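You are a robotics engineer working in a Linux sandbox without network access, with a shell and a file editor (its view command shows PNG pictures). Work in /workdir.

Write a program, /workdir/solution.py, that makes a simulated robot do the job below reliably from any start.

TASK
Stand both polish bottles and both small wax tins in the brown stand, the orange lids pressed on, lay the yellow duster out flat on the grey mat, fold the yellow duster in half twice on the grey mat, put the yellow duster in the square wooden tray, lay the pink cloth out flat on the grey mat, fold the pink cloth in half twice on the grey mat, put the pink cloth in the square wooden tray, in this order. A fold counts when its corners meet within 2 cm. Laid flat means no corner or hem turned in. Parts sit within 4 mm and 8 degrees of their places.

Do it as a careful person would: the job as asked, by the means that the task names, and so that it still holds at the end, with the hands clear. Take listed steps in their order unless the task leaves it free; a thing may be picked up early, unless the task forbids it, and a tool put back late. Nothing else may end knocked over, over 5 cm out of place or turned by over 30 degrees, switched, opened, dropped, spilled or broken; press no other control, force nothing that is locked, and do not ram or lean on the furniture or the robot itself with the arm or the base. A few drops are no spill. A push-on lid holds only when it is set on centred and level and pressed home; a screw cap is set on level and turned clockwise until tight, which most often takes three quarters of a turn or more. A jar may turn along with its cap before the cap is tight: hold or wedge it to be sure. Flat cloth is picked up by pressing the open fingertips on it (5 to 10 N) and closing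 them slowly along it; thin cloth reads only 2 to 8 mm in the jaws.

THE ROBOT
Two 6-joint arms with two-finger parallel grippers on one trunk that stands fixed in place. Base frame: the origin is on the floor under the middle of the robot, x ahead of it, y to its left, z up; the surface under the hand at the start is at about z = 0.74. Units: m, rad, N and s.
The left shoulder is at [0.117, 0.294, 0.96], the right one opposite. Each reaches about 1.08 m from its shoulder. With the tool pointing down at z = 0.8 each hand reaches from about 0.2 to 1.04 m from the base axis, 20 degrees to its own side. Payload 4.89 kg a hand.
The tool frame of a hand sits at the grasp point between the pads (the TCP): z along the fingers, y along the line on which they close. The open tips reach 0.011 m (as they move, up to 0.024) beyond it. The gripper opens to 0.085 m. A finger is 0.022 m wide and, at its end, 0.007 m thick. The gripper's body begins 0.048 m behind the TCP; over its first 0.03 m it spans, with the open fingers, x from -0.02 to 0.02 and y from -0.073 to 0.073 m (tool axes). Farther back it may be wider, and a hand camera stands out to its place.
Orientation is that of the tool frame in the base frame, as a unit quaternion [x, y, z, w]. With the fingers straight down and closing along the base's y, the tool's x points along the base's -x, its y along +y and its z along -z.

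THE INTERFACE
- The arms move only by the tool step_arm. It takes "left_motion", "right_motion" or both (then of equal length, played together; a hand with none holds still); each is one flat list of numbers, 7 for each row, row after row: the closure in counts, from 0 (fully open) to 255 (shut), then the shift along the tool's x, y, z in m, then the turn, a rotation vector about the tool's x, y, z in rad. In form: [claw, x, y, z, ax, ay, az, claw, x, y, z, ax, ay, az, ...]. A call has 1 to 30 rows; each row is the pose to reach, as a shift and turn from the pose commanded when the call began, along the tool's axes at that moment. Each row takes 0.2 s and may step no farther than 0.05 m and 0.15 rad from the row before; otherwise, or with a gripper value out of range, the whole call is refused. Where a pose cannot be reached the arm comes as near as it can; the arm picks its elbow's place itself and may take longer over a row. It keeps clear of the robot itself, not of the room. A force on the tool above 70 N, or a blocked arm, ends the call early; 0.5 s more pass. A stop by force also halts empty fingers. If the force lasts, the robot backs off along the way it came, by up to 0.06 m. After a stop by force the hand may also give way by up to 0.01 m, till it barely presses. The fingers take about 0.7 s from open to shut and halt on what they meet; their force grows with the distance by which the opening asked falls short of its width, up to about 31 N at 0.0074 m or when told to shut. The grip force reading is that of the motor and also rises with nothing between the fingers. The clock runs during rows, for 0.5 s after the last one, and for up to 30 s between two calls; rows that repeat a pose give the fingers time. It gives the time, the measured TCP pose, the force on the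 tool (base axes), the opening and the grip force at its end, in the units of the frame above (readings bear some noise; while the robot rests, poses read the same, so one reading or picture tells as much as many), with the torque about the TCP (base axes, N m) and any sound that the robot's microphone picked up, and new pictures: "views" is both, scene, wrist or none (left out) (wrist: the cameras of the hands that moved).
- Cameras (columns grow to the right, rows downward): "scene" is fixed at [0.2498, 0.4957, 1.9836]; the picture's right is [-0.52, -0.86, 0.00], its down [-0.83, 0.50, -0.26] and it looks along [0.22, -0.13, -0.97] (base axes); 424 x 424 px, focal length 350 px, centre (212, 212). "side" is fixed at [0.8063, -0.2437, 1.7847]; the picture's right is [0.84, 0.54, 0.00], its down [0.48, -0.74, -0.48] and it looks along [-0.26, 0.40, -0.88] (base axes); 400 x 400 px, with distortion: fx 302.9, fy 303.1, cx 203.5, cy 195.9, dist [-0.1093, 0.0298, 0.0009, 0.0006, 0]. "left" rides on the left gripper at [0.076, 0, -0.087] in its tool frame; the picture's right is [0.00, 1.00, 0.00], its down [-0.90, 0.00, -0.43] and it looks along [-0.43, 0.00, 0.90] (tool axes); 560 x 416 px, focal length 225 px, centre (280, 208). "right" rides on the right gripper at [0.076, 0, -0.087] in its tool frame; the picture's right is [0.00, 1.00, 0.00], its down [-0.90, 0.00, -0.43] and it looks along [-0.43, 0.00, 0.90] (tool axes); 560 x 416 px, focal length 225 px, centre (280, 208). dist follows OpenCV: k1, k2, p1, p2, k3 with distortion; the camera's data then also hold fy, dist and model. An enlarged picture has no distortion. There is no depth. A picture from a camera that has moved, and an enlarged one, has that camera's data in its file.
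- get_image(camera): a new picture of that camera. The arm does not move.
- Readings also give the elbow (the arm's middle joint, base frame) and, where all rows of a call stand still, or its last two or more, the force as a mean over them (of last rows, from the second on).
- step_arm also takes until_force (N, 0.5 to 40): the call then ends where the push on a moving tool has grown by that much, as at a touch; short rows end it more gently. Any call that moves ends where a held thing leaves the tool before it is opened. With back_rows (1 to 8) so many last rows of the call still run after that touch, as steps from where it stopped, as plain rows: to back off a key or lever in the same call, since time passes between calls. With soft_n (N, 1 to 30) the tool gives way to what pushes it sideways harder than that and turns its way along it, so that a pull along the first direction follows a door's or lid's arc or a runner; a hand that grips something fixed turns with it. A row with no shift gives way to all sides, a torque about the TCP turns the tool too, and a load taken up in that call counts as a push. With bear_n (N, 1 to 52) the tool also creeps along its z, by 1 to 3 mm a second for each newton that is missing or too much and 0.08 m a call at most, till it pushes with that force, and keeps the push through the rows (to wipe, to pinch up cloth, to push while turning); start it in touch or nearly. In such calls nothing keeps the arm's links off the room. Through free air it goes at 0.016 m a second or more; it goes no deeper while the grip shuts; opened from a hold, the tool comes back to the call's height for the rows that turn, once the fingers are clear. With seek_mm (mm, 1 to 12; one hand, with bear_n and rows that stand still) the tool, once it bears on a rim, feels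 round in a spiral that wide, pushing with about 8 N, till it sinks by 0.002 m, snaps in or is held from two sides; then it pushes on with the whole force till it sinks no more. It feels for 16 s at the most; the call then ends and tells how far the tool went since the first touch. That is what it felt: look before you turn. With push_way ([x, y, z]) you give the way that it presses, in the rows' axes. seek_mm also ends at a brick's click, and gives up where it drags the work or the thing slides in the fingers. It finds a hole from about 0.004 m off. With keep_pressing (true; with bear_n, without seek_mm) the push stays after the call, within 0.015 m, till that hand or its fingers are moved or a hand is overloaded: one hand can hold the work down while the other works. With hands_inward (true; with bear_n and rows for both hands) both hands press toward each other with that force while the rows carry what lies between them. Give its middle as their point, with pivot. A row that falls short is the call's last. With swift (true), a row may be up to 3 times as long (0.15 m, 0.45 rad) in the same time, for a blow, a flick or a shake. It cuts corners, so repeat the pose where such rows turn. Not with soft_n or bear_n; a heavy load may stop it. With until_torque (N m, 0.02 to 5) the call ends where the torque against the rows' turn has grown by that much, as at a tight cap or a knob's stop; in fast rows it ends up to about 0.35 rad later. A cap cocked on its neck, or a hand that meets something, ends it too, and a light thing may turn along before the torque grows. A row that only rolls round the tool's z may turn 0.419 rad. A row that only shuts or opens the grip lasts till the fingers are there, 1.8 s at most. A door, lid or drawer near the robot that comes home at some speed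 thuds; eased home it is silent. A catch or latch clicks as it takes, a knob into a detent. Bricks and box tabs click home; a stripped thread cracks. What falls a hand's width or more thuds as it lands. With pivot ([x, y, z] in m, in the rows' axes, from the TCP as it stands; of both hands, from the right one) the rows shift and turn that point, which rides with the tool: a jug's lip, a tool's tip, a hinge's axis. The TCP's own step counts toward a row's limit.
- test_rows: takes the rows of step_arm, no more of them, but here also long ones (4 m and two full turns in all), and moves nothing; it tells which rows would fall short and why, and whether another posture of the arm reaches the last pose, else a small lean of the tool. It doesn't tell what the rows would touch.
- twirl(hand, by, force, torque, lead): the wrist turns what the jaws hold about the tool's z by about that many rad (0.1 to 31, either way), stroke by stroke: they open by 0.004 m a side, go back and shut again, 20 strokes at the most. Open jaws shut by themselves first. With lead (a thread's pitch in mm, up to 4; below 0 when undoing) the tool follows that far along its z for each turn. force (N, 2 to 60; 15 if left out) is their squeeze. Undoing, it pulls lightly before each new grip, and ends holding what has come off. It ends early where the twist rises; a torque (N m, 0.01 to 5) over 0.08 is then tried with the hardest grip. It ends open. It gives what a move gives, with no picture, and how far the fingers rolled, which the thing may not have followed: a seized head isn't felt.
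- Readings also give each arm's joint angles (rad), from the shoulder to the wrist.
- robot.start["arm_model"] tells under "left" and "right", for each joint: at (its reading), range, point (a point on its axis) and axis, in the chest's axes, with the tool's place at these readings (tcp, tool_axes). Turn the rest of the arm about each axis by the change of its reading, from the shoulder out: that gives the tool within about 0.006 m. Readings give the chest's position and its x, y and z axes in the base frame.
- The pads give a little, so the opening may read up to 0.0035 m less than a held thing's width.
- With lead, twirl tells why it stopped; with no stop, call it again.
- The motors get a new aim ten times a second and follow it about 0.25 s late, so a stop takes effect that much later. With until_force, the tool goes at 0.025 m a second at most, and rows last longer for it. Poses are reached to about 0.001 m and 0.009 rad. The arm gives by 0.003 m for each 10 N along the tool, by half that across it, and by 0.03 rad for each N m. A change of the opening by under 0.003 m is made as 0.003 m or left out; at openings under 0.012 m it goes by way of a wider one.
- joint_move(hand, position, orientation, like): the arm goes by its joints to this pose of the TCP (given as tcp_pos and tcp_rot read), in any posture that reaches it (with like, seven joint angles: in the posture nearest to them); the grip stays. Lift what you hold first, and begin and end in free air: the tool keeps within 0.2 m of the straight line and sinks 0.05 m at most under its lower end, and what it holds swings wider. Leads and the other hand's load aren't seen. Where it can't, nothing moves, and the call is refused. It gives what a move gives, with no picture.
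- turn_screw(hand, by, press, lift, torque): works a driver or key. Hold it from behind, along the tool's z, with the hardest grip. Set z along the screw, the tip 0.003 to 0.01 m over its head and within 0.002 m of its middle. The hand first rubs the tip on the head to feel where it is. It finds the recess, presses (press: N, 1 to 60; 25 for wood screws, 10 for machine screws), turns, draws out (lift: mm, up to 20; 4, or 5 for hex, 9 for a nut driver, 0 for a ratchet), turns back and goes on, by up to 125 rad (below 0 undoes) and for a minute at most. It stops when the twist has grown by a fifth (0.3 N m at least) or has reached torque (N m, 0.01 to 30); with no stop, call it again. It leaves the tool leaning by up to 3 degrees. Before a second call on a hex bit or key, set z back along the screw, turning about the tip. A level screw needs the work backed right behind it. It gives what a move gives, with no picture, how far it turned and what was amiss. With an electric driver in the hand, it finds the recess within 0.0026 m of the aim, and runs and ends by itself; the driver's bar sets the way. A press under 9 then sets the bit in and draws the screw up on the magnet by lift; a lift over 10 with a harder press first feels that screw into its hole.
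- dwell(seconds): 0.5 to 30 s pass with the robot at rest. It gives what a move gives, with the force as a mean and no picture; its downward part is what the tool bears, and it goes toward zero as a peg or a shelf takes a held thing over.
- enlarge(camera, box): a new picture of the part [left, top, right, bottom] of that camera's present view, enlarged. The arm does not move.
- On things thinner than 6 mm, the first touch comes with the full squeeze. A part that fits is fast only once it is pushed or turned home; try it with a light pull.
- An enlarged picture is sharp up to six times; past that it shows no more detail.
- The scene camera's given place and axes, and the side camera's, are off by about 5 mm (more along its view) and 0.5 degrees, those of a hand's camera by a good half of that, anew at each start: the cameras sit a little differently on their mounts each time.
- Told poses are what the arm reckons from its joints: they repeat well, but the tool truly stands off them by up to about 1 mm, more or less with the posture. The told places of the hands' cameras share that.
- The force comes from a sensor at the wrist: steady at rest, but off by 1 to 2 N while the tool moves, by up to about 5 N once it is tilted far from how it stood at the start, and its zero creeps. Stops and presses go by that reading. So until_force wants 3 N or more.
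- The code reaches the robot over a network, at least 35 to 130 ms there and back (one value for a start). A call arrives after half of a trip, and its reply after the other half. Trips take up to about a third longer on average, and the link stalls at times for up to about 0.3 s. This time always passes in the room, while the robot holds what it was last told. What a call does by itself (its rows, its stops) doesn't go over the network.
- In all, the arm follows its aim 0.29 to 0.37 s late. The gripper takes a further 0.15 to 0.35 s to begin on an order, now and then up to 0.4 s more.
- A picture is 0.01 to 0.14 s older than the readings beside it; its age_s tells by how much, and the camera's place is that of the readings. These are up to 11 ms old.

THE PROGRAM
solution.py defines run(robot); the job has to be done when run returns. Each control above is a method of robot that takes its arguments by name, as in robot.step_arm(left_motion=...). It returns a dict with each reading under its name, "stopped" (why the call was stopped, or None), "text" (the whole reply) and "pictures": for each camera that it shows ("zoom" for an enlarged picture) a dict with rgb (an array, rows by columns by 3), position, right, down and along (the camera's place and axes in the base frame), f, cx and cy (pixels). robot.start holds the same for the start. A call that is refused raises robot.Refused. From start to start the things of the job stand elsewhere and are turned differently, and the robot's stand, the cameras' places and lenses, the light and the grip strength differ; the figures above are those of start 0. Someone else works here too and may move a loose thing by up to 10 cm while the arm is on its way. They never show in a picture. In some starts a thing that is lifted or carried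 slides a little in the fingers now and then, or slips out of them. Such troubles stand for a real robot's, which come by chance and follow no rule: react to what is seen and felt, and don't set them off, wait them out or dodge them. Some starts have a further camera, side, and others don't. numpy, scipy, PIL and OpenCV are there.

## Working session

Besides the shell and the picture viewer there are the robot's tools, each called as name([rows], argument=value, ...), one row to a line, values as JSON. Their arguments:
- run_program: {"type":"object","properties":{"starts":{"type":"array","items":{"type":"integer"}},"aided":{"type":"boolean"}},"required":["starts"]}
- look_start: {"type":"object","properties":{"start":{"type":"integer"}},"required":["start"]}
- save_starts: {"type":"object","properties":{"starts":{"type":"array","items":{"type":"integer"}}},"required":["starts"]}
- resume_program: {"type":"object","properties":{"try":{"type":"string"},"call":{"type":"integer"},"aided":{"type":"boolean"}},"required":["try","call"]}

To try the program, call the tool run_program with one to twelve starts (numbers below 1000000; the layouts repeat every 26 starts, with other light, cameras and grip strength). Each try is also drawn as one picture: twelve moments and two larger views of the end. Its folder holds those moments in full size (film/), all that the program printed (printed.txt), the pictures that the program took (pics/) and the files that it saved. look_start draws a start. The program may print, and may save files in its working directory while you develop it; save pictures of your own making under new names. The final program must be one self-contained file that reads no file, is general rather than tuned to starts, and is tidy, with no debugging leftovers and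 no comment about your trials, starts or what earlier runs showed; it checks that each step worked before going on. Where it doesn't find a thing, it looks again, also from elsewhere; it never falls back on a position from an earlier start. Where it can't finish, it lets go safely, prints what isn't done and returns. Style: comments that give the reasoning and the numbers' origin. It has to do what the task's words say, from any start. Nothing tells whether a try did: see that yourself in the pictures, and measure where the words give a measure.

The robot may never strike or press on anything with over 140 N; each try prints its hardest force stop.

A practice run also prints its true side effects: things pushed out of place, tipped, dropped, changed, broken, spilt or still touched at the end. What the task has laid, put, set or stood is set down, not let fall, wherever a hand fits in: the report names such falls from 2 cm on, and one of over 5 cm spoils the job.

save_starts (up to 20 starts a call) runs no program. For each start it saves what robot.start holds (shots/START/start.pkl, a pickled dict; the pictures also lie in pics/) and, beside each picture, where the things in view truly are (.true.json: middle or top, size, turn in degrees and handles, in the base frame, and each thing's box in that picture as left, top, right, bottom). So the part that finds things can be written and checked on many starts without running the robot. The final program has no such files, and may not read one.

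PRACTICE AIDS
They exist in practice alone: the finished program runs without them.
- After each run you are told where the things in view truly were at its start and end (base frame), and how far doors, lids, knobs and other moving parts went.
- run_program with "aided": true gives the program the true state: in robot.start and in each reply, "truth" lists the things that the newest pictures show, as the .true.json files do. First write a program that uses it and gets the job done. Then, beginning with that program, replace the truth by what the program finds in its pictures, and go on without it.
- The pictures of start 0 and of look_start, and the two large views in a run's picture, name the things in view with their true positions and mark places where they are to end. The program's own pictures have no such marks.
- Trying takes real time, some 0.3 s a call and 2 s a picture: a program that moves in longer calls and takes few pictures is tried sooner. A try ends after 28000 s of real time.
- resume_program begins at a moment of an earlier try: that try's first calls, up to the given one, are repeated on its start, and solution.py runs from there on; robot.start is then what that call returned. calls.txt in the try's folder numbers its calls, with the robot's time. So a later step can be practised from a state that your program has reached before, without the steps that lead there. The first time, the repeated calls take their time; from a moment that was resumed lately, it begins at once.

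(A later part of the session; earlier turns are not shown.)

```bash
cd /workdir && export PYTHONPATH=$PYTHONPATH:tmp && python tmp/g3.py 078 2>&1 | cut -c1-220 | head -130
```

```text
234 y7  F1 tip 1.1 top-bottom  (-16,  2 z 3/ 1) ( -8,  0 z 3/ 1) pull [-0. -1.] turn -1.57
234 y8      FOLD2  u  -7  13   1  -7  v  -4  -6  13  -3  z  1  1  3  6  xy 22 [4.8, 4.0] tip 1.10 d12 -20 d43  -5 d32 -11 pull [-1.  0.]
234 y10     STOW   u   0   9  -2  -8  v  -1  -7  11  -3  z  1  2  2  6  xy 20 [3.5] 
235 y9  F1 tip 1.1 top-bottom  (-14, 16 z 3/ 1) (-13,  7 z 8/ 2) pull [0. 1.] turn -0.0
235 y10     FOLD2  u -19   8   6   6  v  -2   4   0  -3  z  9  3  7 13  xy 27 [4.0, 14.1] tip 1.10 d12 -10 d43  -7 d32  -2 pull [-1.  0.]
235 y12     STOW   u  -5   8   4  -7  v  -8   1  -2  10  z 14 18 22 23  xy 18 [3.3] 
235 p5  F1 tip 1.1 top-bottom  ( -4,  4 z 3/ 1) ( -3,  4 z 7/ 1) pull [0. 1.] turn 0.01
235 p6      FOLD2  u -14   4   6   6  v  10   8  -3 -16  z  2  1  1  7  xy 32 [7.3, 4.4] tip 1.10 d12 -14 d43  -4 d32   2 pull [-1.  0.]
235 p8      STOW   u  -7   2   3   1  v   5   3  -6  -3  z  1  2  4 10  xy 14 [3.3] 
236 y10 F1 tip 1.1 top-bottom  ( -5, 11 z 7/ 4) ( -6,  7 z 2/ 1) pull [-1.  0.] turn 0.01
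236 y11     FOLD2  u  -3   2   5  -4  v   0  -2   9  -7  z  1  5  6  9  xy 18 [8.9, 4.0] tip 1.10 d12 -11 d43   1 d32   3 pull [-0.7  0.7]
236 y13     STOW   u   2   2   4  -7  v  -3  -4   7   1  z  1  7  8  7  xy 12 [2.9] 
238 y18 F1 tip 1.1 top-bottom  (-13,  9 z18/ 1) ( -5,  5 z11/11) pull [0. 1.] turn 0.04
238 y19     FOLD2  u -22   7   9   6  v  -7   6   3  -1  z  1  1 10 13  xy 32 [11.6, 12.7] tip 1.10 d12 -20 d43  -8 d32   2 pull [-1.  0.]
238 y21     STOW   u  -4   4   1  -1  v   5   1  -3  -3  z  1  5 13 15  xy  8 [4.1] 
238 p5  F1 tip 1.1 top-bottom  ( -3, -8 z18/15) ( -7,  2 z 7/ 1) pull [-0. -1.] turn 1.61
239 y7  F1 tip 1.1 top-bottom  (-13,  8 z22/ 4) ( -6, -3 z10/ 1) pull [-0. -1.] turn 0.1
239 y8      FOLD2  u -25  13   8   5  v -27  10   9   8  z  1  1  3 14  xy 53 [4.4, 3.6] tip 1.10 d12 -29 d43   0 d32  -5 pull [-0. -1.]
239 y10     STOW   u   2   3   3  -8  v  -6   1   0   6  z  1  1  3 12  xy 15 [3.6] 
239 p12 F1 tip 1.1 top-bottom  ( -5, -2 z12/ 1) (-10, -7 z14/ 7) pull [-0. -1.] turn 0.03
239 p13     FOLD2  u  -9  12   0  -3  v  -4  -4   1   8  z  1  1  3 13  xy 21 [4.4, 4.0] tip 1.10 d12 -14 d43  -4 d32 -12 pull [-1.  0.]
241 y7  F1 tip 1.1 top-bottom  ( -5,  8 z 5/ 1) ( -3,  8 z 1/ 1) pull [-0. -1.] turn 0.05
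241 y8      FOLD2  u  -3  -2  12  -7  v   5   2  -5  -2  z  1  3  4  7  xy 19 [4.3, 3.2] tip 1.10 d12  -8 d43 -11 d32  14 pull [-1.  0.]
241 y12 F1 tip 1.1 top-bottom  (-10,  2 z 3/ 1) ( -5, -3 z 5/ 2) pull [0. 1.] turn -1.52
241 y13     FOLD2  u -22  -9  21  11  v  -3   7  -2  -1  z  1  2  5  6  xy 44 [3.6, 13.3] tip 1.10 d12 -10 d43  -8 d32  30 pull [-1.  0.]
241 y17 F1 tip 1.1 top-bottom  ( -6,  5 z 5/ 5) ( -5,  5 z 9/ 5) pull [0. 1.] turn -1.5
241 y18     FOLD2  u -22  -4  23   3  v   5   3 -11   3  z  1  1  4 10  xy 47 [7.6, 4.0] tip 1.10 d12 -12 d43 -25 d32  26 pull [-1.  0.]
242 y10 F1 tip 1.1 top-bottom  ( -6, -7 z 7/ 1) (-14,-15 z12/ 6) pull [-0. -1.] turn -1.55
242 y11     FOLD2  u -15  -1   7   8  v   4  10  -2 -11  z  1  1  1  8  xy 27 [9.1, 3.5] tip 1.10 d12   0 d43  -5 d32   7 pull [-0.7  0.7]
242 y13     STOW   u  -7   0   3   4  v   2   7  -3  -5  z  1  2  4  8  xy 12 [3.5] 
242 p6  F1 tip 1.1 top-bottom  ( -8,-11 z 3/ 2) ( -3,-23 z20/ 4) pull [-0. -1.] turn -1.46
242 p7      FOLD2  u -34  32   2   2  v  -1 -11   6   6  z  1  1  2  4  xy 66 [4.8, 3.5] tip 1.10 d12 -43 d43 -10 d32 -30 pull [-1.  0.]
242 p9      STOW   u  10  18 -14 -14  v  -1  -7   4   4  z  1  3  3  5  xy 34 [3.5] 
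244 y7  F1 tip 1.1 top-bottom  ( -3, -9 z 1/ 1) (  6, -6 z 9/ 7) pull [-1.  0.] turn -0.02
244 y8      FOLD2  u  -9  -3  16  -2  v   7   4 -10   0  z  1  4  9 10  xy 30 [4.1, 5.7] tip 1.10 d12 -15 d43 -11 d32  18 pull [-0. -1.]
244 y10     STOWx  u -10  -3  18  -4  v   6   4  -8  -2  z  1  4  9 11  xy 30 [2.4] 
244 y11     STOW   u  -9  -7  21  -6  v  10   7 -10  -7  z  1 10 11 16  xy 36 [3.2] 
244 p10 F1 tip 1.1 top-bottom  (-18, 17 z 2/ 1) (-12,  7 z13/ 9) pull [-1.  0.] turn -0.0
244 p11     FOLD2  u   5   5   9 -19  v   8   9  -2 -15  z  1  3  5  7  xy 34 [4.1, 4.1] tip 1.10 d12  -7 d43 -10 d32   4 pull [-0.7  0.7]
244 p13     STOWx  u  11  11   3 -24  v   7   8  -2 -14  z  1  3 10  6  xy 41 [2.4] 
244 p14     STOW   u  15  14  -1 -29  v   8   9  -1 -15  z  1  3 11  8  xy 50 [3.2] 
245 y6  F1 tip 1.1 top-bottom  ( -6,  0 z 7/ 2) ( -5, -7 z 4/ 1) pull [-1.  0.] turn 0.0
245 y7      FOLD2  u -10   3   6   1  v   0   4  -2  -2  z  1  3  5  9  xy 16 [4.5, 3.9] tip 1.10 d12  -5 d43  -5 d32   3 pull [-0.7  0.7]
245 y9      STOW   u   2   4   4  -9  v   2   5  -6  -1  z  1  3  6  9  xy 14 [10.9] 
245 p10 F1 tip 1.1 top-bottom  ( -3, -2 z 5/ 4) ( -4, -5 z20/13) pull [-1.  0.] turn 1.49
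245 p11     FOLD2  u  -4   7  -1  -1  v  -1  -1   0   2  z  1  1  8 10  xy 10 [4.5, 5.3] tip 1.10 d12  -5 d43  -2 d32  -7 pull [-0.7  0.7]
245 p13     STOW   u   0  12  -6  -6  v  -1  -2   1   2  z  1  1  9 10  xy 18 [10.9] 
252 y7  F1 tip 1.1 top-bottom  ( -9,  7 z 3/ 2) ( -5,  7 z15/10) pull [-0. -1.] turn 0.03
252 y8      FOLD2  u  -8   9   5  -7  v   5   0  -2  -2  z  1  1  8  8  xy 17 [7.7, 3.7] tip 1.10 d12 -24 d43  -4 d32  -4 pull [-1.  0.]
252 y23 F1 tip 1.1 top-bottom  ( -6,  6 z 4/ 1) ( -5,  3 z 9/ 5) pull [-0. -1.] turn -1.67
253 y4  F1 tip 1.1 top-bottom  ( -5, -6 z 1/ 1) ( -6, -9 z 4/ 1) pull [-1.  0.] turn 0.01
253 y5      FOLD2  u  -4  18  -8  -8  v  -4  -6   5   6  z  1  1  4  5  xy 28 [3.9, 3.6] tip 1.10 d12 -12 d43  -6 d32 -25 pull [0. 1.]
253 y7      STOW   u   5  20 -11 -14  v  -7  -7   6   8  z  1  2  3  5  xy 36 [3.1] 
253 p5  F1 tip 1.1 top-bottom  (-10,  2 z 3/ 3) (  4, -5 z 2/ 1) pull [-1.  0.] turn -0.06
253 p6      FOLD2  u -11  10   5  -3  v   6  -9   4   0  z  4  2  6  7  xy 25 [4.5, 3.6] tip 1.10 d12 -15 d43  -5 d32  -4 pull [0. 1.]
253 p8      STOW   u  -6   9   6  -8  v   4  -7   3   0  z  2  2  5  6  xy 19 [3.6] 
254 y11 F1 tip 1.1 top-bottom  ( -4, 10 z 3/ 1) ( -6,  6 z 5/ 1) pull [-1.  0.] turn -0.12
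254 y12     FOLD2  u  -3   0  13 -10  v   1   1  -2   1  z  1  3  1 10  xy 23 [7.1, 3.7] tip 1.10 d12  -8 d43 -13 d32  13 pull [-0.7  0.7]
254 y27 F1 tip 1.1 top-bottom  ( -9, 13 z20/ 5) ( 26, 32 z19/ 1) pull [-0.7  0.7] turn 0.77
```

```bash
cd /workdir && export PYTHONPATH=$PYTHONPATH:tmp && cat tmp/g3.py; grep -l ALIGN runs/*/log.txt | head -40; grep -n -A32 "def align" old/src_0000/60_cloth.py
```

```text
"""layers in canonical order"""
import sys,glob,re,ast,pickle,numpy as np
rot=lambda v,a: np.array([np.cos(a)*v[0]-np.sin(a)*v[1],np.sin(a)*v[0]+np.cos(a)*v[1]])
R=[]
for run in sys.argv[1:]:
  for d in sorted(glob.glob('runs/%s_*'%run)):
    L=open(d+'/log.txt').read().replace('array','').split('\n'); act=None; upper=None; order=None
    for l in L:
        if re.match('FOLD|STOW|SHIFT|ALIGN',l):
            act=l.split()[0]; line=l; gaps=None
        elif l.startswith('TROUBLE'):
            if act in('FOLD1','FOLD2'): act=None
            elif act: act+='x'
        elif re.match('[A-Z]{3}',l): act=None
        elif l.startswith('  lifted') and act: gaps=[round(x[0]*1000,1) for x in ast.literal_eval(l[l.index('['):])]
        elif l.startswith('scan') and '[[' in l:
            c=np.array(ast.literal_eval(l[l.index('[['):])); w=l.split()
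            if act and act!='SHIFT':
                p=pickle.load(open('%s/scan_%s%02d.pkl'%(d,w[1],int(w[2])),'rb')); u=np.array(p['open_side'],float); v=np.array([-u[1],u[0]])
                if act[:4]=='FOLD':
                    turn=float(re.search(r'(\S+) \[\(\[',line)[1]); tip=float(re.search(r'tip (\S+)',line)[1])
                    lead=(prev[:,:2]-prev[:,:2].mean(0))@rot(-u,-turn)>0
                if act=='FOLD1':
                    upper=~lead
                    if upper.sum()!=2: upper=None
                    else:
                        ups=np.flatnonzero(upper); s=''
                        for a in sorted(ups,key=lambda a:c[a,:2]@v):
                            b=min(np.flatnonzero(lead),key=lambda b:np.linalg.norm(c[a]-c[b]))
                            s+=' (%3d,%3d z%2d/%2d)'%(*((c[a,:2]-c[b,:2])@np.array([u,v]).T*1000).round(),c[a,2]*1000-742,c[b,2]*1000-742)
                        print(d[-3:],w[1]+w[2].ljust(2),'F1 tip',tip,'top-bottom',s,'pull',(-u).round(1),'turn',turn)
                elif upper is not None:
                    if act=='FOLD2':
                        order=[np.flatnonzero((upper==a)&(lead==b))[0] for a,b in ((1,1),(0,1),(0,0),(1,0))]
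                        ax=rot(-u,-turn); before=((prev[order[0],:2]-prev[order[1],:2])@ax*1000,-(prev[order[3],:2]-prev[order[2],:2])@ax*1000)
                        sv=np.sign((c[:,:2].mean(0)-np.array(p['centre']))@v)
                    sv=np.sign((c[:,:2].mean(0)-np.array(p['centre']))@v)
                    q=(c[order,:2]-c[:,:2].mean(0))@np.array([u,v*sv]).T*1000
                    xy=np.linalg.norm(q[:,None]-q,axis=2).max()
                    print(d[-3:],w[1]+w[2].ljust(2),'   ',act.ljust(6),'u',' '.join('%3d'%x for x in q[:,0].round()),' v',' '.join('%3d'%x for x in q[:,1].round()),' z',' '.join('%2d'%x for x in (c[order,2]*1000-p['floor']*1000).round()),' xy %2d'%xy,gaps,
                          'tip %.2f d12 %3d d43 %3d d32 %3d pull %s'%(tip,q[0,0]-q[1,0]-before[0],q[3,0]-q[2,0]-before[1],q[2,0]-q[1,0],(-u).round(1)) if act=='FOLD2' else '')
            prev=c; act=None
runs/077_start208/log.txt
runs/077_start209/log.txt
runs/077_start210/log.txt
runs/077_start211/log.txt
runs/077_start212/log.txt
runs/077_start213/log.txt
runs/077_start214/log.txt
runs/077_start215/log.txt
runs/077_start216/log.txt
runs/077_start227/log.txt
runs/077_start231/log.txt
```

```bash
cd /workdir && cat src/55_hands.py
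```

```text
# ---------------------------------------------------------------------------------------------
# Moves with cloth. Their poses give the fingertips: their middle, and their lowest edge's height.
# ---------------------------------------------------------------------------------------------
TIPS = tip_reach(0.0)
BLADE = 0.029           # pushed at its edge, the cloth stands up in the jaws from about this far in
PLEAT = 0.016           # the jaws' opening at which a pleat has risen fully
RELEASE_Z = 0.016       # let go this high, a fingertip meets the standing hem with some leverage
# Shut on nothing the jaws read up to 1.2 mm; on one layer from 1.6, on two 2.3, on four 3.2 mm.
ONE_LAYER, FOUR_LAYERS = 0.0014, 0.0029
V = dict()  # dev


@dataclass
class Grip:
    """A pinch: the middle of the open jaws, and the line of closing, which points into the cloth."""
    xy: np.ndarray
    inward: np.ndarray
    gap: float
    force: float = 6.0      # with which the fingertips bear down
    tilt: float = 0.0       # the inner finger is the lower one by this angle
    least: float = ONE_LAYER    # what the shut jaws have to read
    most: float = JAW
    pleat: float = 0.0      # with both fingers on flat cloth: the opening at which bearing down ends
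    hump: float = 0.0       # how much cloth a first stroke gathers, to make a taller pleat

    def holds(self, reading):
        return self.least <= reading <= self.most


def edge_grip(edge, inward, depth=BLADE, **options):
    """One finger comes down on the cloth and the other on the mat, 7 mm off the edge."""
    gap = depth + 0.007
    return Grip(edge + (depth - gap / 2) * inward, inward, gap, **options)


def sole(poses, gap):
    """How far the lowest edge of leaning fingertips lies under their middle."""
    return np.abs(frames(poses)[:, 2, :2]) @ [0.011, gap / 2 + 0.007]


def lay_curve(length, drag):
    """(ground covered, height) for laying down a cloth that hangs this long.

    At first the lower edge just trails, which unrolls it.
    """
    return np.array([[0, length + 0.025], [0.15 * drag, length + 0.002], [drag, 0.88 * length],
                     [0.4 * length + 0.93 * drag, 0.54 * length + 0.011],
                     [length + 0.82 * drag, RELEASE_Z + 0.012], [length + drag + 0.005, RELEASE_Z]])


@dataclass
class Plan:
    """A move with cloth for one hand or two: from the pinches up, and then down to the release."""
    grips: dict
    starts: dict
    up: dict
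    down: dict
    pull: np.ndarray        # the way that the hands go at the end
    turn: float = 0.0       # by how much the cloth is turned on the way
    hem: bool = False       # whether a hem is held, which has to be stroked down at the end
    fold: bool = False      # whether a pleat is held, which the front finger has to slip out from under
    tip: float = 0.0        # by how much the fingers point backward on the way down

    def leads(self, side):
        """Whether that side of the cloth, as it lies now, is to the fore on the way down."""
        return turned(side, self.turn) @ self.pull > 0

    def leave(self, end):
        """The open fingers' way from the release on. A hem keeps the bend that it had in the jaws;
        the rear finger lays it over and presses it."""
        half = max(grip.gap for grip in self.grips.values()) / 2
        steps = ([(half, RELEASE_Z - 0.003), (half + 0.010, 0.008), (half + 0.015, 0.004), (half + 0.015, -0.006)] if self.hem
                 else [(0.025, RELEASE_Z + 0.02)] if self.fold else [])
        return [at_height(shifted(end, run * self.pull), MAT_Z + z) for run, z in steps]

    def whole(self):
        """All its poses, from a place over and beside the pinches on. Two hands may not get any
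        farther apart than they began, so their way down is gone through that way as well."""
        paths = {}
        for hand, start in self.starts.items():
            down = [*self.down[hand], *self.leave(self.down[hand][-1])[:3]]
            paths[hand] = [*self.approach(hand), start, *self.up[hand], *down]
            if len(self.starts) == 2 and self.widening() > 0.01:
                paths[hand] += list(shifted(down[::-1], self.up[hand][-1][:2] - down[0][:2]))
        return paths

    def widening(self):
        return dist(self.down[LEFT][0][:2], self.down[RIGHT][0][:2]) - dist(self.starts[LEFT][:2], self.starts[RIGHT][:2])

    def approach(self, hand):
        outward = self.starts[hand][:2] - np.mean([q[:2] for q in self.starts.values()], axis=0)
        aside = unit(outward) * np.clip(0.13 - np.linalg.norm(outward), 0, 0.05)
        return shifted(raised(self.starts[hand], 0.11), aside), raised(self.starts[hand], 0.05)


class Hands:
    """Plans such moves and carries them out."""

    def __init__(self, rig):
        self.rig = rig
        self.chance = np.random.default_rng(0)      # varies near-equal choices, so no dead end repeats

    # ----- planning

    def pinch_poses(self, hand, grip, turn=0.0, lean=(0, 0)):
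        """The fingertips' poses for a grip, either way round. They lean as near as they can to
        lean, but only about the line of closing, so that both tips stay on the ground."""
        neutral = heading(hand, grip.xy) - turn / 2
        first = neutral + wrap(bearing(grip.inward) - np.pi / 2 - neutral, np.pi)
        found = []
        for yaw in (first, first - np.pi * np.sign(first - neutral + 1e-9)):
            leans = way(yaw) @ lean + np.array([0, 1, -1, 2, -2, 3, -3, 4, -4, 5, -5]) * 0.11
            poses = np.array([pose(grip.xy, MAT_Z, yaw, by * way(yaw) - grip.tilt * grip.inward)
                              for by in leans if abs(by) < 0.6])
            arms = [Posture(hand, backed(q, TIPS)) for q in (poses, raised(poses, 0.05))]
            good = np.all([arm.in_reach() for arm in arms], axis=0)
            good &= arms[0].room(self.rig.corner, self.rig.boxes.values()) > 0.006
            found += list(poses[good][:1])
        return found

    def tool_paths(self, paths, step, gap=None):
        """Dense paths of the TCPs for waypoints of the fingertips."""
        dense = {hand: within_reach(hand, path, TIPS) for hand, path in blend(paths, step).items()}
        for hand, path in dense.items():
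            path[:, 2] += sole(path, self.rig.opening[hand] if gap is None else gap)
        return dense

    def strain(self, plan):
        """What speaks against a plan: lean, wrist roll, or no room at all."""
        for paths, step in ((plan.down, 1.0), (plan.whole(), 0.09))[not plan.fold:]:    # the quick test first
            dense = self.tool_paths(paths, step, 0.0)
            if self.rig.clearance(dense, {hand: self.rig.park(hand) for hand in HANDS}) < 0.006:
                return np.inf
        leans = [np.linalg.norm(path[:, 4:], axis=1).max() for path in dense.values()]
        rolls = [np.abs(Posture(hand, path).roll).max() for hand, path in dense.items()]
        return sum(leans) + 2 * max(0, max(leans) - 0.5) + 0.1 * sum(rolls)

    def easiest(self, options):
        """Of (handicap, plan) pairs the plan with the least handicap and strain, or None."""
        ranked = []
        for handicap, plan in options:
            least = sum(np.linalg.norm(q[4:]) + 0.1 * max(abs(heading(hand, p) - p[3]) for p in (q, plan.down[hand][-1]))
                        for hand, q in plan.starts.items())
            handicap += 0.05 * self.chance.normal()
            ranked.append((handicap + least, handicap, plan))
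        best = (np.inf, None)
        for bound, handicap, plan in sorted(ranked, key=lambda option: option[0])[:600]:
            if bound < best[0]:
                best = min(best, (handicap + self.strain(plan), plan), key=lambda option: option[0])
        note('  plans', len(ranked), round(best[0], 2))  # dev
        return best[1]

    def slides(self, grip, slide, turn=0.0):
        """Ways for either hand to bear on the cloth at the grip, turn it and slide it along the ground."""
        for hand in HANDS:
            for start in self.pinch_poses(hand, grip, turn):
                path = [pose(grip.xy, MAT_Z, start[3] + by, turned(start[4:], by)) for by in (turn / 2, turn) if turn]
                path.append(shifted(path[-1] if turn else start, slide))
                # A lean along the line of closing, for the sake of reach, would lift one fingertip.
                rock = np.abs((within_reach(hand, path, TIPS) - path)[:, 4:] @ turned(grip.inward, turn)).max()
                yield 0.6 * dist(self.rig.pose(hand)[:3], start[:3]) + 4 * rock, Plan(
                    {hand: grip}, {hand: start}, {hand: []}, {hand: path}, unit(slide), turn)

    def hangs(self, grips, curve, width, line, pull, tip=0.0):
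        """Ways to lift a cloth by the grips (given by hand), let it hang over line and lay it down
        by the curve along pull. Two hands end up abreast, width apart, and lean away from each
        other as need be. With tip the fingers point backward by that angle on the way down."""
        middle = np.mean([grip.xy for grip in grips.values()], axis=0)
        fold = any(grip.pleat or grip.hump for grip in grips.values())
        if len(grips) == 2:
            now = bearing(grips[LEFT].xy - grips[RIGHT].xy)
            turns = [wrap(bearing(then) - now) for then in (across(pull), -across(pull))
                     if min(np.sin(now), then[1]) > -0.75]      # else the arms would cross
            turns = [turn for turn in turns if abs(turn) < 2.0]
            leans = (0, 0.2, 0.28, 0.35) if fold else (0, 0.2, 0.35)
        else:
            (hand, grip), = grips.items()
            now, turns, leans = 0, [wrap(bearing(pull) - bearing(sense * grip.inward)) for sense in (1, -1)], [0]
        for turn, apart in itertools.product(turns, leans):
            outs = {hand: (len(grips) - 1) * SIDE[hand] * way(now) for hand in grips}
            ways = [self.pinch_poses(hand, grip, turn, -apart * outs[hand]) for hand, grip in grips.items()]
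            for starts in itertools.product(*ways):
                plan = Plan(grips, dict(zip(grips, starts)), {}, {}, pull, turn, hem=not fold, fold=fold, tip=tip)
                for hand, start in plan.starts.items():
                    grip, out = grips[hand], outs[hand]
                    lean = -apart * out
                    yaw = start[3] + turn - wrap(start[3] + turn - bearing(across(pull)), np.pi)
                    plan.up[hand] = [pose(middle + t * (line - middle) + dist(grip.xy, middle) * turned(out, t * turn),
                                          MAT_Z + (curve[0, 1] + 0.035 if t else 0.7 * curve[0, 1] + 0.012),
                                          start[3] + t * (yaw - start[3]), turned(lean, t * turn)) for t in np.linspace(0, 1, 7)]
                    plan.down[hand] = [tipped(pose(line + run * pull + width / 2 * turned(out, turn), MAT_Z + z, yaw, turned(lean, turn)),
                                              -tip * (1 if z > 0.04 else 0.5) * pull) for run, z in curve]
                yield 0.15 * abs(turn) + apart, plan

    # ----- acting

    def tips(self, hand):
        q = self.rig.pose(hand)
        return raised(backed(q, -TIPS), -sole(q, self.rig.opening[hand])[0])

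    def go(self, paths, step=0.04, **options):
        """Moves the fingertips on from where they are. A cloth that slips out is not chased: the
        move ends as planned, over the mat, and the next look shows what has become of it."""
        paths = {hand: [self.tips(hand), *np.atleast_2d(path)] for hand, path in paths.items()}
        return self.rig.move(self.tool_paths(paths, step), step=0.049, despite_loss=True, **options)

    def hover(self, plan, gap):
        rig, hands = self.rig, list(plan.starts)
        goals = {hand: rig.park(hand) for hand in HANDS}
        goals.update({hand: within_reach(hand, plan.approach(hand)[0], TIPS) for hand in hands})
        rig.travel(goals, gap, floor=0.88)
        self.go({hand: plan.approach(hand)[1] for hand in hands})

    def press(self, poses, force):
        """Comes down on the cloth gently and bears on it."""
        rig = self.rig
        self.go({hand: raised(q, -0.004) for hand, q in poses.items()}, 0.005, until_force=4)
        if any(self.tips(hand)[2] > MAT_Z + 0.024 for hand in poses):
            raise Trouble('the fingers have met something above the cloth')
        rig.move({hand: rig.pose(hand) for hand in poses}, hold=2, despite_loss=True, bear_n=force)

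    def jaws(self, hands, gaps, rise=0.0, **options):
        """Takes the jaws through these openings, a row each, with the hands in place or raised."""
        rig = self.rig
        rig.move({hand: [np.r_[raised(rig.pose(hand), rise), gap] for gap in gaps] for hand in hands}, despite_loss=True, **options)

    def pinch(self, plan):
        """Presses the open fingertips down, shuts them slowly and checks the catch a little higher."""
        rig, grip = self.rig, next(iter(plan.grips.values()))
        self.hover(plan, grip.gap)
        self.press(plan.starts, grip.force)
        self.peek(plan, 'pressed')  # dev
        note('  bear', rig.state['time'], [(float(self.tips(h)[2].round(4)), float(rig.force(h)[2])) for h in plan.starts])  # dev
        if grip.hump:
            self.jaws(plan.starts, grip.gap - grip.hump * np.array([0.25, 0.5, 0.75, 1, 1]), bear_n=grip.force)
            self.jaws(plan.starts, (grip.gap - grip.hump, grip.gap, grip.gap), 0.009)
            self.press(plan.starts, grip.force)
        if grip.pleat:      # once it stands, fingers that bore down any longer would drag it askew
            self.jaws(plan.starts, np.linspace(grip.gap, grip.pleat, 6)[1:], bear_n=grip.force)
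            self.jaws(plan.starts, (grip.pleat, grip.pleat, grip.pleat / 2, 0, 0), 0.004)
        else:
            self.jaws(plan.starts, (*np.linspace(grip.gap, 0.01, 7)[1:], 0, 0), bear_n=grip.force)
        note('  shut', rig.state['time'], [(float(self.tips(h)[2].round(4)), float(rig.force(h)[2]), rig.gap(h)) for h, g in plan.grips.items()])  # dev
        self.go({hand: [raised(self.tips(hand), z) for z in (0.004, 0.008, 0.012, 0.025)] for hand in plan.starts})
        note('  lifted', rig.state['time'], [(rig.gap(h), rig.state[h + '_grip_force']) for h in plan.starts])  # dev
        self.peek(plan, 'lifted')  # dev
        if not all(grip.holds(rig.gap(hand)) for hand, grip in plan.grips.items()):
            self.go({hand: at_height(self.tips(hand), MAT_Z + RELEASE_Z) for hand in plan.starts})
            raise Trouble('a pinch caught too little or too much')

    def peek(self, plan, tag=''):  # dev
        if not V.get('peek'): return  # dev
        hand = V.get('peeker') if V.get('peeker') in plan.starts else list(plan.starts)[0]; im = self.rig.look(hand, [100, 60, 460, 328]).rgb[:, :, ::-1]  # dev
        cv2.imwrite('peek_%s_%03d_%s.jpg' % (V['tag'], V.setdefault('n', 0), tag), cv2.resize(im, (360, 268), interpolation=cv2.INTER_AREA)); V['n'] += 1  # dev
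        t = next((t for t in self.rig.truth or [] if t['name'] == V.get('name')), None)  # dev
        mid = self.tips(hand)[:3] * [1, 1, 0] + [0, 0, MAT_Z]; ax = turned(plan.pull, -plan.turn) if tag in ('pressed', 'risen', 'lifted') else plan.pull  # dev
        if t: note('    @', tag, ((np.array(t['own_corners']) - mid) @ np.array([[*ax, 0], [*across(ax), 0], [0, 0, 1]]).T * 1000).round().astype(int).tolist())  # dev

    def stretch(self, plan):
        """Draws the hands apart till the cloth between them is taut, and fits the way down to that."""
        self.go({hand: at_height(plan.down[hand][0], self.tips(hand)[2]) for hand in HANDS}, 0.003, until_force=3)
        line = self.tips(LEFT)[:2] - self.tips(RIGHT)[:2]
        narrower = dist(plan.down[LEFT][0][:2], plan.down[RIGHT][0][:2]) - np.linalg.norm(line) + 0.003
        note('  stretch', self.rig.state['time'], np.linalg.norm(line), narrower, [(self.rig.force(h), self.rig.gap(h)) for h in HANDS])  # dev
        for hand in HANDS:
            plan.down[hand] = shifted(plan.down[hand], -SIDE[hand] * narrower / 2 * unit(line))

    def release(self, plan):
        """Leaves what has been laid down."""
        rig, hands = self.rig, list(plan.starts)
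        note('  laid', rig.state['time'], [rig.gap(h) for h in hands])  # dev
        self.peek(plan, 'laid')  # dev
        rig.set_gap(hands, max(grip.gap for grip in plan.grips.values()), despite_loss=True)
        if plan.hem:
            self.go({hand: plan.leave(self.tips(hand)) for hand in hands}, 0.005, until_force=4)
        elif plan.fold:
            self.go({hand: plan.leave(self.tips(hand)) for hand in hands}, 0.01)
        rig.withdraw(hands, 0.09)

    def drag(self, plan):
        """Slides the cloth as it lies: the pads grip it better than the mat does."""
        (hand, grip), = plan.grips.items()
        self.hover(plan, grip.gap)
        self.press(plan.starts, grip.force)
        path = self.tool_paths({hand: [plan.starts[hand], *plan.down[hand]]}, 0.012)[hand]
        sunk = self.tips(hand)[2] - MAT_Z
        self.rig.move({hand: raised(path, sunk)}, despite_loss=True, bear_n=grip.force)
        self.rig.withdraw([hand], 0.07)

    def iron(self, plan):
        """The inner finger pins the cloth and stays put; the outer one, as the jaws open and the
        hand follows, lays back what is turned over."""
        (hand, grip), = plan.grips.items()
        self.hover(plan, grip.gap)
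        self.press(plan.starts, grip.force)
        start, rows = self.rig.pose(hand), []
        for run in np.arange(0.002, dist(plan.down[hand][-1][:2], grip.xy) + 0.0005, 0.002):
            gap = grip.gap + 2 * run
            rise = tip_reach(gap) - tip_reach(grip.gap) + np.sin(grip.tilt) * run
            rows.append(np.r_[backed(shifted(start, run * plan.pull), rise), gap])
        self.rig.move({hand: rows}, despite_loss=True, bear_n=grip.force)
        self.peek(plan)  # dev
        self.rig.withdraw([hand], 0.07)

    def let_go(self, safe):
        """After trouble: brings what may hang from the hands down toward a safe place, and leaves."""
        rig = self.rig
        shut = [hand for hand in HANDS if rig.opening[hand] < 0.01 and rig.gap(hand) >= ONE_LAYER]
        if shut and min(self.tips(hand)[2] for hand in shut) > MAT_Z + 0.04:
            to_safe = safe - np.mean([self.tips(hand)[:2] for hand in shut], axis=0)
            for share in (1, 0.5, 0):
                over = {hand: shifted(self.tips(hand), share * to_safe) for hand in shut}
                paths = {hand: [self.tips(hand), q, at_height(q, MAT_Z + 0.03)] for hand, q in over.items()}
                if rig.clearance(self.tool_paths(paths, 0.04)) > -0.005:
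                    with suppress(Trouble):
                        self.go({hand: path[1:] for hand, path in paths.items()})
                    break
        for hand in HANDS:
            with suppress(Trouble):
                if rig.opening[hand] < 0.03:
                    rig.set_gap([hand], 0.04, despite_loss=True)
            with suppress(Trouble):
                if rig.pose(hand)[2] < 0.85:
                    rig.withdraw([hand], 0.09)
```

```bash
cd /workdir && export PYTHONPATH=$PYTHONPATH:tmp && python tmp/g3.py 077 2>&1 | cut -c1-150 | grep -v F1; ls old; grep -rn -A26 "def align" old | head -60
```

```text
208 y37     FOLD2  u  -9   8   1   1  v  -3  -1   1   4  z  1  1  4 16  xy 17 [5.2, 3.6] tip 0.85 d12  -5 d43  -5 d32  -7 pull [-0. -1.]
208 y39     ALIGN  u  -7   6   0   1  v  -2  -1   0   2  z  1  1  5 18  xy 13 [7.2] 
209 y10     FOLD2  u  -9  -2  15  -5  v   6   2  -6  -1  z  6  9  1 10  xy 26 [3.6, 4.8] tip 0.85 d12 -10 d43 -14 d32  17 pull [-1.  0.]
209 y12     ALIGN  u  -8  -2  14  -5  v   7   2  -6  -4  z  6  9  1 10  xy 25 [3.6] 
210 y15     FOLD2  u   3  -6  13  -8  v   5 -15   6   5  z  1  5 10 18  xy 27 [4.4, 3.6] tip 0.60 d12  -9 d43  -9 d32  19 pull [-1.  0.]
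210 y17     ALIGN  u   5  -4  11 -12  v   6 -14   4   3  z  1  6 13 16  xy 23 [3.2] 
210 y18     STOW   u  11  -4   9 -16  v   7 -12   4   1  z  1  6 13 17  xy 26 [3.2] 
210 p14     FOLD2  u  -4   0  14  -9  v  -6  -5   2   8  z  1  2 15  7  xy 24 [10.4, 3.6] tip 0.60 d12 -10 d43 -11 d32  14 pull [-1.  0.]
210 p16     ALIGNx u  -3   0  15 -12  v  -5  -5   2   8  z  1  2 16  6  xy 27 [2.4] 
210 p17     ALIGNx u  -3   1  16 -14  v  -4  -4   2   6  z  1  2 16  6  xy 29 [2.0] 
210 p18     ALIGN  u  -2   1  17 -16  v   1   0   4  -5  z  1  3 14  8  xy 34 [3.2] 
211 y10     FOLD2  u  -4   4   2  -3  v  -7  -5  14  -1  z  1  1  4  8  xy 21 [4.7, 3.6] tip 1.10 d12  -2 d43   0 d32  -2 pull [-0. -1.]
211 y12     ALIGN  u  -2   6   3  -7  v  -7  -6  12   0  z  1  1  4  8  xy 20 [3.1] 
212 y13     FOLD2  u -13   8  10  -5  v   8  -5  -7   3  z  1  8 12 16  xy 27 [4.2, 7.2] tip 1.10 d12 -24 d43  -8 d32   2 pull [-0.7  0.7]
212 y15     ALIGN  u -14   7  11  -4  v   8  -4  -6   3  z  1  7 10 17  xy 28 [4.2] 
213 y6      FOLD2  u -14  12   0   2  v   3   2  -2  -2  z  1  1  4  5  xy 26 [11.9, 4.6] tip 0.85 d12 -21 d43  -3 d32 -11 pull [-1.  0.]
213 y8      ALIGNx u  -8  16   4 -12  v   2   1  -4   1  z  1  1  4  4  xy 28 [2.4] 
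213 y9      ALIGN  u  -3  16   6 -19  v   0   2  -3   0  z  1  1  4  4  xy 35 [3.2] 
213 y22     FOLD2  u -34   5  15  14  v  -5   7  -3   0  z  1  1  5  5  xy 49 [6.6, 8.0] tip 0.85 d12 -31 d43  -5 d32  10 pull [-1.  0.]
213 y24     ALIGNx u -31   5  16  11  v  -6   7  -2   2  z  1  1  8  7  xy 47 [2.4] 
213 y25     ALIGN  u -27   5  16   6  v  -9   7  -3   5  z  1  1 11  6  xy 43 [3.2] 
214 y17     FOLD2  u  -9  13  -1  -1  v   2   2  -8   3  z  1  1  4  7  xy 22 [4.0, 4.3] tip 0.85 d12 -15 d43 -12 d32 -14 pull [-1.  0.]
214 y19     ALIGN  u  -6  13  -2  -5  v   2   2  -9   5  z  1  1  4  7  xy 19 [3.6] 
215 y7      FOLD2  u  -4   3   1   1  v   4   4   1  -8  z  1  1  7  8  xy 13 [4.4, 3.2] tip 1.10 d12  -8 d43  -1 d32  -1 pull [-0.7  0.7]
215 y9      ALIGN  u  -1   6  -2  -4  v   4   3   0  -8  z  1  1  7 10  xy 14 [11.2] 
215 y17     FOLD2  u  -1   1   7  -6  v  -6  -7  10   3  z  1  2  1  8  xy 18 [4.0, 4.8] tip 1.10 d12  -9 d43  -5 d32   5 pull [-0.7  0.7]
215 y19     ALIGNx u  -2   1  10 -10  v  -2  -3   9  -4  z  1  2  1  8  xy 24 [2.0] 
215 y20     ALIGNx u  -2   1  10 -10  v  -1  -2   8  -5  z  1  2  1  8  xy 24 [2.4] 
215 y21     ALIGN  u  -1   2   9  -9  v  -1  -3   7  -3  z  1  2  3  9  xy 20 [3.2] 
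216 y21     FOLD2  u -28  16   5   8  v  -6  -4   4   6  z  1  2  5 16  xy 45 [4.1, 4.1] tip 0.85 d12 -33 d43  -1 d32 -11 pull [-1.  0.]
216 y23     ALIGN  u -24  15   3   6  v  -8  -3   4   7  z  1  1  5 18  xy 40 [3.5] 
227 y11     FOLD2  u  -3  12 -12   4  v   4   6 -11   2  z  1  4  4 19  xy 29 [4.4, 4.4] tip 1.10 d12  -9 d43  -3 d32 -24 pull [-0.7  0.7]
227 y13     ALIGN  u   0  14 -14   0  v   4   6 -12   2  z  1  4  4 20  xy 33 [3.1] 
231 y9      FOLD2  u   4 -10  11  -4  v   5  -7   3  -1  z  1  4 14  8  xy 23 [4.9, 3.5] tip 1.10 d12  -5 d43  -6 d32  21 pull [0. 1.]
231 y11     ALIGN  u   4 -11  11  -4  v   6  -7   2  -2  z  1  4 14  8  xy 23 [6.7] 
231 y24     FOLD2  u   7   0  14 -22  v   5  -5   3  -2  z  1 11 19  8  xy 37 [3.5, 4.9] tip 1.10 d12 -12 d43  -7 d32  14 pull [-0.7  0.7]
231 y26     ALIGN  u   7   1  14 -22  v   6  -5   5  -6  z  1 11 20  8  xy 37 [3.2] 
src_0000
src_0745
src_1000
src_1230
src_1600
src_1900
src_2030
src_2145
src_2220
src_2225
```

```bash
cd /workdir && sed -n 270,500p src/60_cloth.py
```

```text
                floor = TRAY_FLOOR if self.tray.depth(self.place) > 0 else MAT_Z
                scan = Scan(views, self.rig.grey[hand], self.fabric, self.place, half + 0.025, floor)
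                # Cut off by the frame, it has been moved between the views.
                if np.all(np.abs(scan.outline - self.place) < half - 0.004) and scan.area > 0.006:
                    self.place = scan.middle
                    self.record(scan, hand)  # dev
                    return scan
                note('  badscan', half, np.abs(scan.outline - self.place).max(axis=0), scan.area)  # dev
            self.locate()
        raise Trouble('the %s could not be made out' % self.fabric.name)

    def record(self, scan, hand):  # dev
        rig = self.rig  # dev
        self.truth = t = next((t for t in rig.truth or [] if t['name'] == self.fabric.name), None)  # dev
        self.count += 1; V['tag'] = '%s%02d' % (self.fabric.name[0], self.count)  # dev
        pickle.dump(dict(views=[v.picture for v in scan.views], mount=rig.mount[hand], grey=rig.grey[hand], centre=scan.grid.origin + np.array(scan.grid.size) / 2000, half=np.array(scan.grid.size) / 2000, truth=t, name=self.fabric.name, mat=rig.mat, hung=self.hung_from, stage=self.stage, open_sides=self.open_sides, open_side=(self.open_sides or [None])[-1], floor=TRAY_FLOOR if self.tray.depth(self.place) > 0 else MAT_Z), open('scan_%s%02d.pkl' % (self.fabric.name[0], self.count), 'wb'))  # dev
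        self.errors = None  # dev
        if t:  # dev
            c = np.array(t['own_corners']); d = np.linalg.norm(c[:, None] - c, axis=2)  # dev
            self.errors = (min(max(d[0, 1], d[2, 3]), max(d[1, 2], d[0, 3])), d.max())  # dev
        note('scan', self.fabric.name[0], self.count, rig.state['time'], round(time.time() - _T0), 'area %.4f' % scan.area, t and 'open %.2f e1 %.0f e2 %.0f' % (t['lies_open'], self.errors[0] * 1000, self.errors[1] * 1000), [round(c.merit, 2) for c in scan.corners], t and t['own_corners'])  # dev
        self.show(scan)  # dev

    def show(self, scan, plan=None):  # dev
        cv2.imwrite('scan_%s%02d.png' % (self.fabric.name[0], self.count), scan.picture(self.truth, [(g.xy, g.inward * max(g.gap, 0.01) / 2) for g in (plan.grips.values() if plan else ())]))  # dev

    # ----- spreading

    def line(self, curve, pull, middle):
        """Where to let the cloth hang so that the middle of the hands' way comes near that place. All
        of it stays over the mat, so a cloth that slips out falls neither off the bench nor on the stand."""
        low, high = curve[:, 0].min(), curve[:, 0].max()
        slack = np.maximum(MAT_HALF - [0.05, 0.04] - (high - low) / 2 * np.abs(pull), 0)
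        return np.clip(middle, self.rig.mat - slack, self.rig.mat + slack) - (high + low) / 2 * pull

    def pinch(self, scan, plan):
        self.show(scan, plan)  # dev
        self.shifts, self.misfits = 0, []
        try:
            self.hands.pinch(plan)
        except Trouble:
            self.missed += [grip.xy for hand, grip in plan.grips.items()
                            if self.rig.opening[hand] > 0 or not grip.holds(self.rig.gap(hand))]
            raise
        self.missed = []

    def hang(self, scan, plan):
        self.pinch(scan, plan)
        self.dragged, self.ironed, self.repairs, self.slid = [], [], 0, False
        self.turn_marks(plan.turn)
        self.hands.go(plan.up, 0.035)
        if len(plan.grips) == 2 and plan.widening() > 0.01:
            self.hands.stretch(plan)
        self.hands.go({hand: path[:3] for hand, path in plan.down.items()}, 0.015 if plan.fold else 0.03)
        self.hands.go({hand: path[3:] for hand, path in plan.down.items()}, 0.03)
        self.hands.release(plan)
        self.hung_from = np.mean([path[-1][:2] for path in plan.down.values()], axis=0)
        hung = np.mean([path[0][2] for path in plan.down.values()]) - MAT_Z - 0.025
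        self.place = self.hung_from - (hung / 2 - 0.015) * plan.pull
        self.open_sides = [*self.open_sides, -plan.pull] if plan.fold else []

    def turn_marks(self, angle):
        self.open_sides = [turned(side, angle) for side in self.open_sides]
        self.curls = [(turned(side, angle), curl) for side, curl in self.curls]

    def misses(self, grip):
        return sum(dist(grip.xy, xy) < 0.027 for xy in self.missed)

    def fresh(self, grip):
        """A factor against grips that have just failed, with some chance in it."""
        return 0.4 ** self.misses(grip) * np.exp(0.1 * self.hands.chance.normal())

    def adapted(self, grip, doubled=False):
        """An edge grip misses where a lower layer sticks out, so the next try goes deeper. Of a
        cloth that lies doubled it must take one layer alone, unless that keeps failing."""
        return replace(grip, xy=grip.xy + 0.011 * (self.misses(grip) % 3) * grip.inward,
                       most=FOUR_LAYERS if doubled and len(self.missed) < 4 else JAW)

    def hangs_by_two(self, grips, length, width):
        """The longer the drag, the surer is the lowest hem to unroll."""
        for order, k, drag in itertools.product((grips, grips[::-1]), range(4), (0.10, 0.05)):
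            pull, curve = way(k * np.pi / 2), lay_curve(length, drag)
            line = self.line(curve, pull, self.site - (drag + BLADE) / 2 * pull)
            for handicap, plan in self.hands.hangs(dict(zip(HANDS, order)), curve, width, line, pull):
                yield handicap + 8 * (0.10 - drag), plan

    def spread(self, scan):
        """Hangs the cloth from the most promising pair of places, or else from one, and lays it down."""
        on_mat = np.all(np.abs(scan.middle - self.rig.mat) < MAT_HALF)
        pairs = [(worth * self.fresh(a) * self.fresh(b), a, b, whole, width)
                 for worth, (a, b), whole, width in (rank_pairs(scan, self.hung_from) if on_mat else ())]
        tried = []
        for worth, a, b, whole, width in sorted(pairs, key=lambda pair: -pair[0]):
            if worth < 0.11 / (1 + self.hangs_by_one) or len(tried) > 7:
                break
            if any(dist(a.xy, c.xy) + dist(b.xy, d.xy) < 0.03 for c, d in tried):
                continue
            tried.append((a, b))
            span = dist(a.xy, b.xy)  # dev
            # Laid down with its other face up, the cloth has the held hem turned over. That is
            # worth it only now and then, to bring a stubborn fold from below to the top.
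            lead = (a.inward + b.inward) * (1 if self.hangs_in_vain % 3 == 2 else -1)
            grips = [self.adapted(grip, whole and scan.area < 0.56 * SHORT * LONG) for grip in (a, b)]
            plan = self.hands.easiest(
                (handicap + 1.5 * (not plan.leads(lead)), plan)
                for handicap, plan in self.hangs_by_two(grips, LONG - BLADE if whole else 0.33, width))
            if plan:
                note('PAIR', round(worth, 2), whole, round(span, 2), round(width, 2), 'insets', [round(1000 * min(dist(g.xy - 0.011 * g.inward, c.xy) for c in scan.corners)) for g in (a, b) if scan.corners], plan.pull.round(), 'flip' if plan.leads(a.inward + b.inward) else 'plain', round(dist(plan.down[LEFT][0][:2], plan.down[LEFT][-1][:2]), 2))  # dev
                self.hang(scan, plan)
                self.hangs_by_one = 0
                return
        if tried and dist(scan.middle, self.site) > 0.05 and not self.slid:
            self.slid = True
            note('NUDGE', (self.site - scan.middle).round(3))  # dev
            if self.slide(scan, self.site - scan.middle):
                return
        self.spread_by_one(scan, self.single_grips(scan))

    def single_grips(self, scan):
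        """Grips by the outline's tips, best first: hung from a corner the cloth shows the opposite one.
        The tip farthest from where it last hung is a corner. Pinches from above come last."""
        options = []
        for corner, sense in itertools.product(scan.corners, (1, -1)):
            clean, grip = corner_grip(scan, corner, sense)
            far = dist(corner.xy, self.hung_from)
            options.append(((0.2 + corner.merit) * (0.2 + clean) * (0.1 + far) ** 2 * self.fresh(grip), self.adapted(grip)))
        tips = [grip for _, grip in sorted(options, key=lambda option: -option[0])]
        spot = scan.middle + 0.012 * self.hands.chance.normal(size=2)
        if tips and len(self.missed) < 2:
            spot = tips[0].xy + 0.03 * unit(scan.middle - tips[0].xy)
        from_above = [Grip(spot, way(k * np.pi / 4), 0.05, 9) for k in range(4)]
        # A tight heap only slides away from a finger at its edge.
        tight = scan.area < 0.25 * SHORT * LONG
        return from_above + tips if (len(self.missed) % 3 < 2) == tight else tips + from_above

    def spread_by_one(self, scan, grips):
        """One hand draws the cloth across the mat, best from right to left: that leaves its lowest
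        corner lying bare where both hands can reach it."""
        curve = lay_curve(0.39, 0.03)
        for grip in grips:
            plan = self.hands.easiest(
                (handicap + 0.4 * (pull[1] < 0) + 1.5 * plan.leads(grip.inward) * (grip.gap < 0.05), plan)
                for hand in HANDS for pull in (way(np.pi / 2), way(-np.pi / 2))
                for handicap, plan in self.hands.hangs({hand: grip}, curve, 0, self.line(curve, pull, self.site - 0.03 * pull), pull))
            if plan:
                note('ONE', list(plan.starts), plan.pull.round(), grip.gap, round(plan.turn, 1), plan.leads(grip.inward))  # dev
                self.hang(scan, plan)
                self.hangs_by_one += 1
                return
        raise Trouble('no grip on the %s is within reach' % self.fabric.name)

    # ----- making it quite flat

    def on_mat(self, points, margin=0.0):
        return bool(np.all(np.abs(points - self.rig.mat) < MAT_HALF - margin))

    def flaws(self, sheet):
        """A corner that stays short whatever is done to it is only bent or drawn askew, so the
        limits widen by a millimetre with each round from the fourth on."""
        return sheet.flaws(self.ironed, np.clip(0.001 * (self.open_rounds - 3), 0, 0.012) + min(self.haste / 4, 0.004))

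    def is_flat(self, scan):
        return scan.area > (0.95 - 0.001 * min(self.open_rounds, 20)) * SHORT * LONG and not self.flaws(Sheet(scan))

    def flatten(self, scan):
        """A crease outlasts hanging, so a cloth that is open but for its rim is mended where it lies.
        From above, a part turned under looks much like one turned over: each gets both cures."""
        sheet = Sheet(scan)
        if all(flaw.among(self.ironed) for flaw in self.flaws(sheet)):
            sheet = Sheet(scan, self.ironed)
        flaws = self.flaws(sheet)
        self.open_rounds += scan.area > 0.9 * SHORT * LONG
        note('  flaws', round(sheet.beyond, 3), [(round(f.depth, 3), round(np.degrees(bearing(-f.inward)))) for f in flaws])  # dev
        if scan.area > 0.76 * SHORT * LONG and sheet.beyond < 0.015 and flaws and flaws[0].depth < 0.085:
            self.repairs += 1
            if self.repairs < 8 and (self.draw_out(scan, flaws) or self.iron(sheet, flaws)):
                return
            self.hangs_in_vain += 1
        self.spread(scan)

    def slide(self, scan, shift):
        """Slides the cloth by shift, with the fingers just behind its leading edge. False if out of reach."""
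        ahead = (scan.outline - scan.middle) @ unit(shift)
        off_line = np.abs((scan.outline - scan.middle) @ across(unit(shift)))
        spot = scan.middle + (ahead[off_line < 0.02].max() - 0.05) * unit(shift)
        plan = self.hands.easiest(option for k in range(4)
                                  for option in self.hands.slides(Grip(spot, way(k * np.pi / 4), 0.03, 4), shift))
        if plan:
            self.show(scan, plan)  # dev
            self.hands.drag(plan)
            self.place, self.hung_from = self.place + shift, self.hung_from + shift
        return bool(plan)

    def draw_out(self, scan, flaws):
        """Slides the cloth away from its flaws: what is turned under stays behind and unrolls,
        at half the pace of the cloth."""
        open_flaws = [flaw for flaw in flaws if not flaw.among(self.dragged)]
        best = (0.008, None)
        for angle, run in itertools.product(np.arange(16) * np.pi / 8, (0.05, 0.07, 0.09, 0.12)):
            shift = run * way(angle)
            gain = sum(np.clip(shift @ flaw.inward / 2 - 0.008, 0, flaw.depth + 0.008) * (way(angle) @ flaw.inward)
                       for flaw in open_flaws)
            gain -= 0.3 * sum(np.clip(-shift @ flaw.inward / 2, 0, flaw.depth) for flaw in flaws)
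            gain -= 0.04 * dist(scan.middle + shift, self.site) + 0.006 * (not self.on_mat(scan.outline + shift, 0.005))
            if gain > best[0] and self.on_mat(scan.outline[(scan.inward @ shift) < -0.3 * run] + shift, -0.012):
                best = (gain, shift)
        if best[1] is None:
            return False
        note('DRAG', best[1].round(3), round(best[0], 3))  # dev
        self.dragged += [flaw for flaw in open_flaws if best[1] @ flaw.inward > 0.03]
        return self.slide(scan, best[1])

    def iron(self, sheet, flaws):
        """Lays back each flap from above; the pinning finger comes down 24 mm inside its free edge."""
        done = []
        for flaw in [flaw for flaw in flaws if not flaw.among(self.ironed)][:5]:
            pin, gap = flaw.depth + np.clip(flaw.depth, 0.018, 0.04) + 0.024, 0.013
            grip = Grip(sheet.clip(flaw.xy + (pin - gap / 2) * flaw.inward, 0.016), flaw.inward, gap, 5, tilt=0.08)
            plan = self.hands.easiest(self.hands.slides(grip, -(min(pin, JAW - 0.002) - gap) / 2 * flaw.inward))
            if plan:
                note('IRON', round(flaw.depth, 3), round(np.degrees(bearing(-flaw.inward))), list(plan.starts))  # dev
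                self.marks = getattr(self, 'marks', []) + list(plan.grips.values())  # dev
                self.hands.iron(plan)
                done.append(flaw)
        self.show(sheet.scan, Plan(dict(enumerate(getattr(self, 'marks', []))), 0, 0, 0, 0)); self.marks = []  # dev
        self.ironed += done
        return bool(done)

    def bring_near(self, scan):
        """Slides the cloth to the site, well on the mat and within reach of both hands."""
        note('NUDGE', (self.site - scan.middle).round(3))  # dev
```

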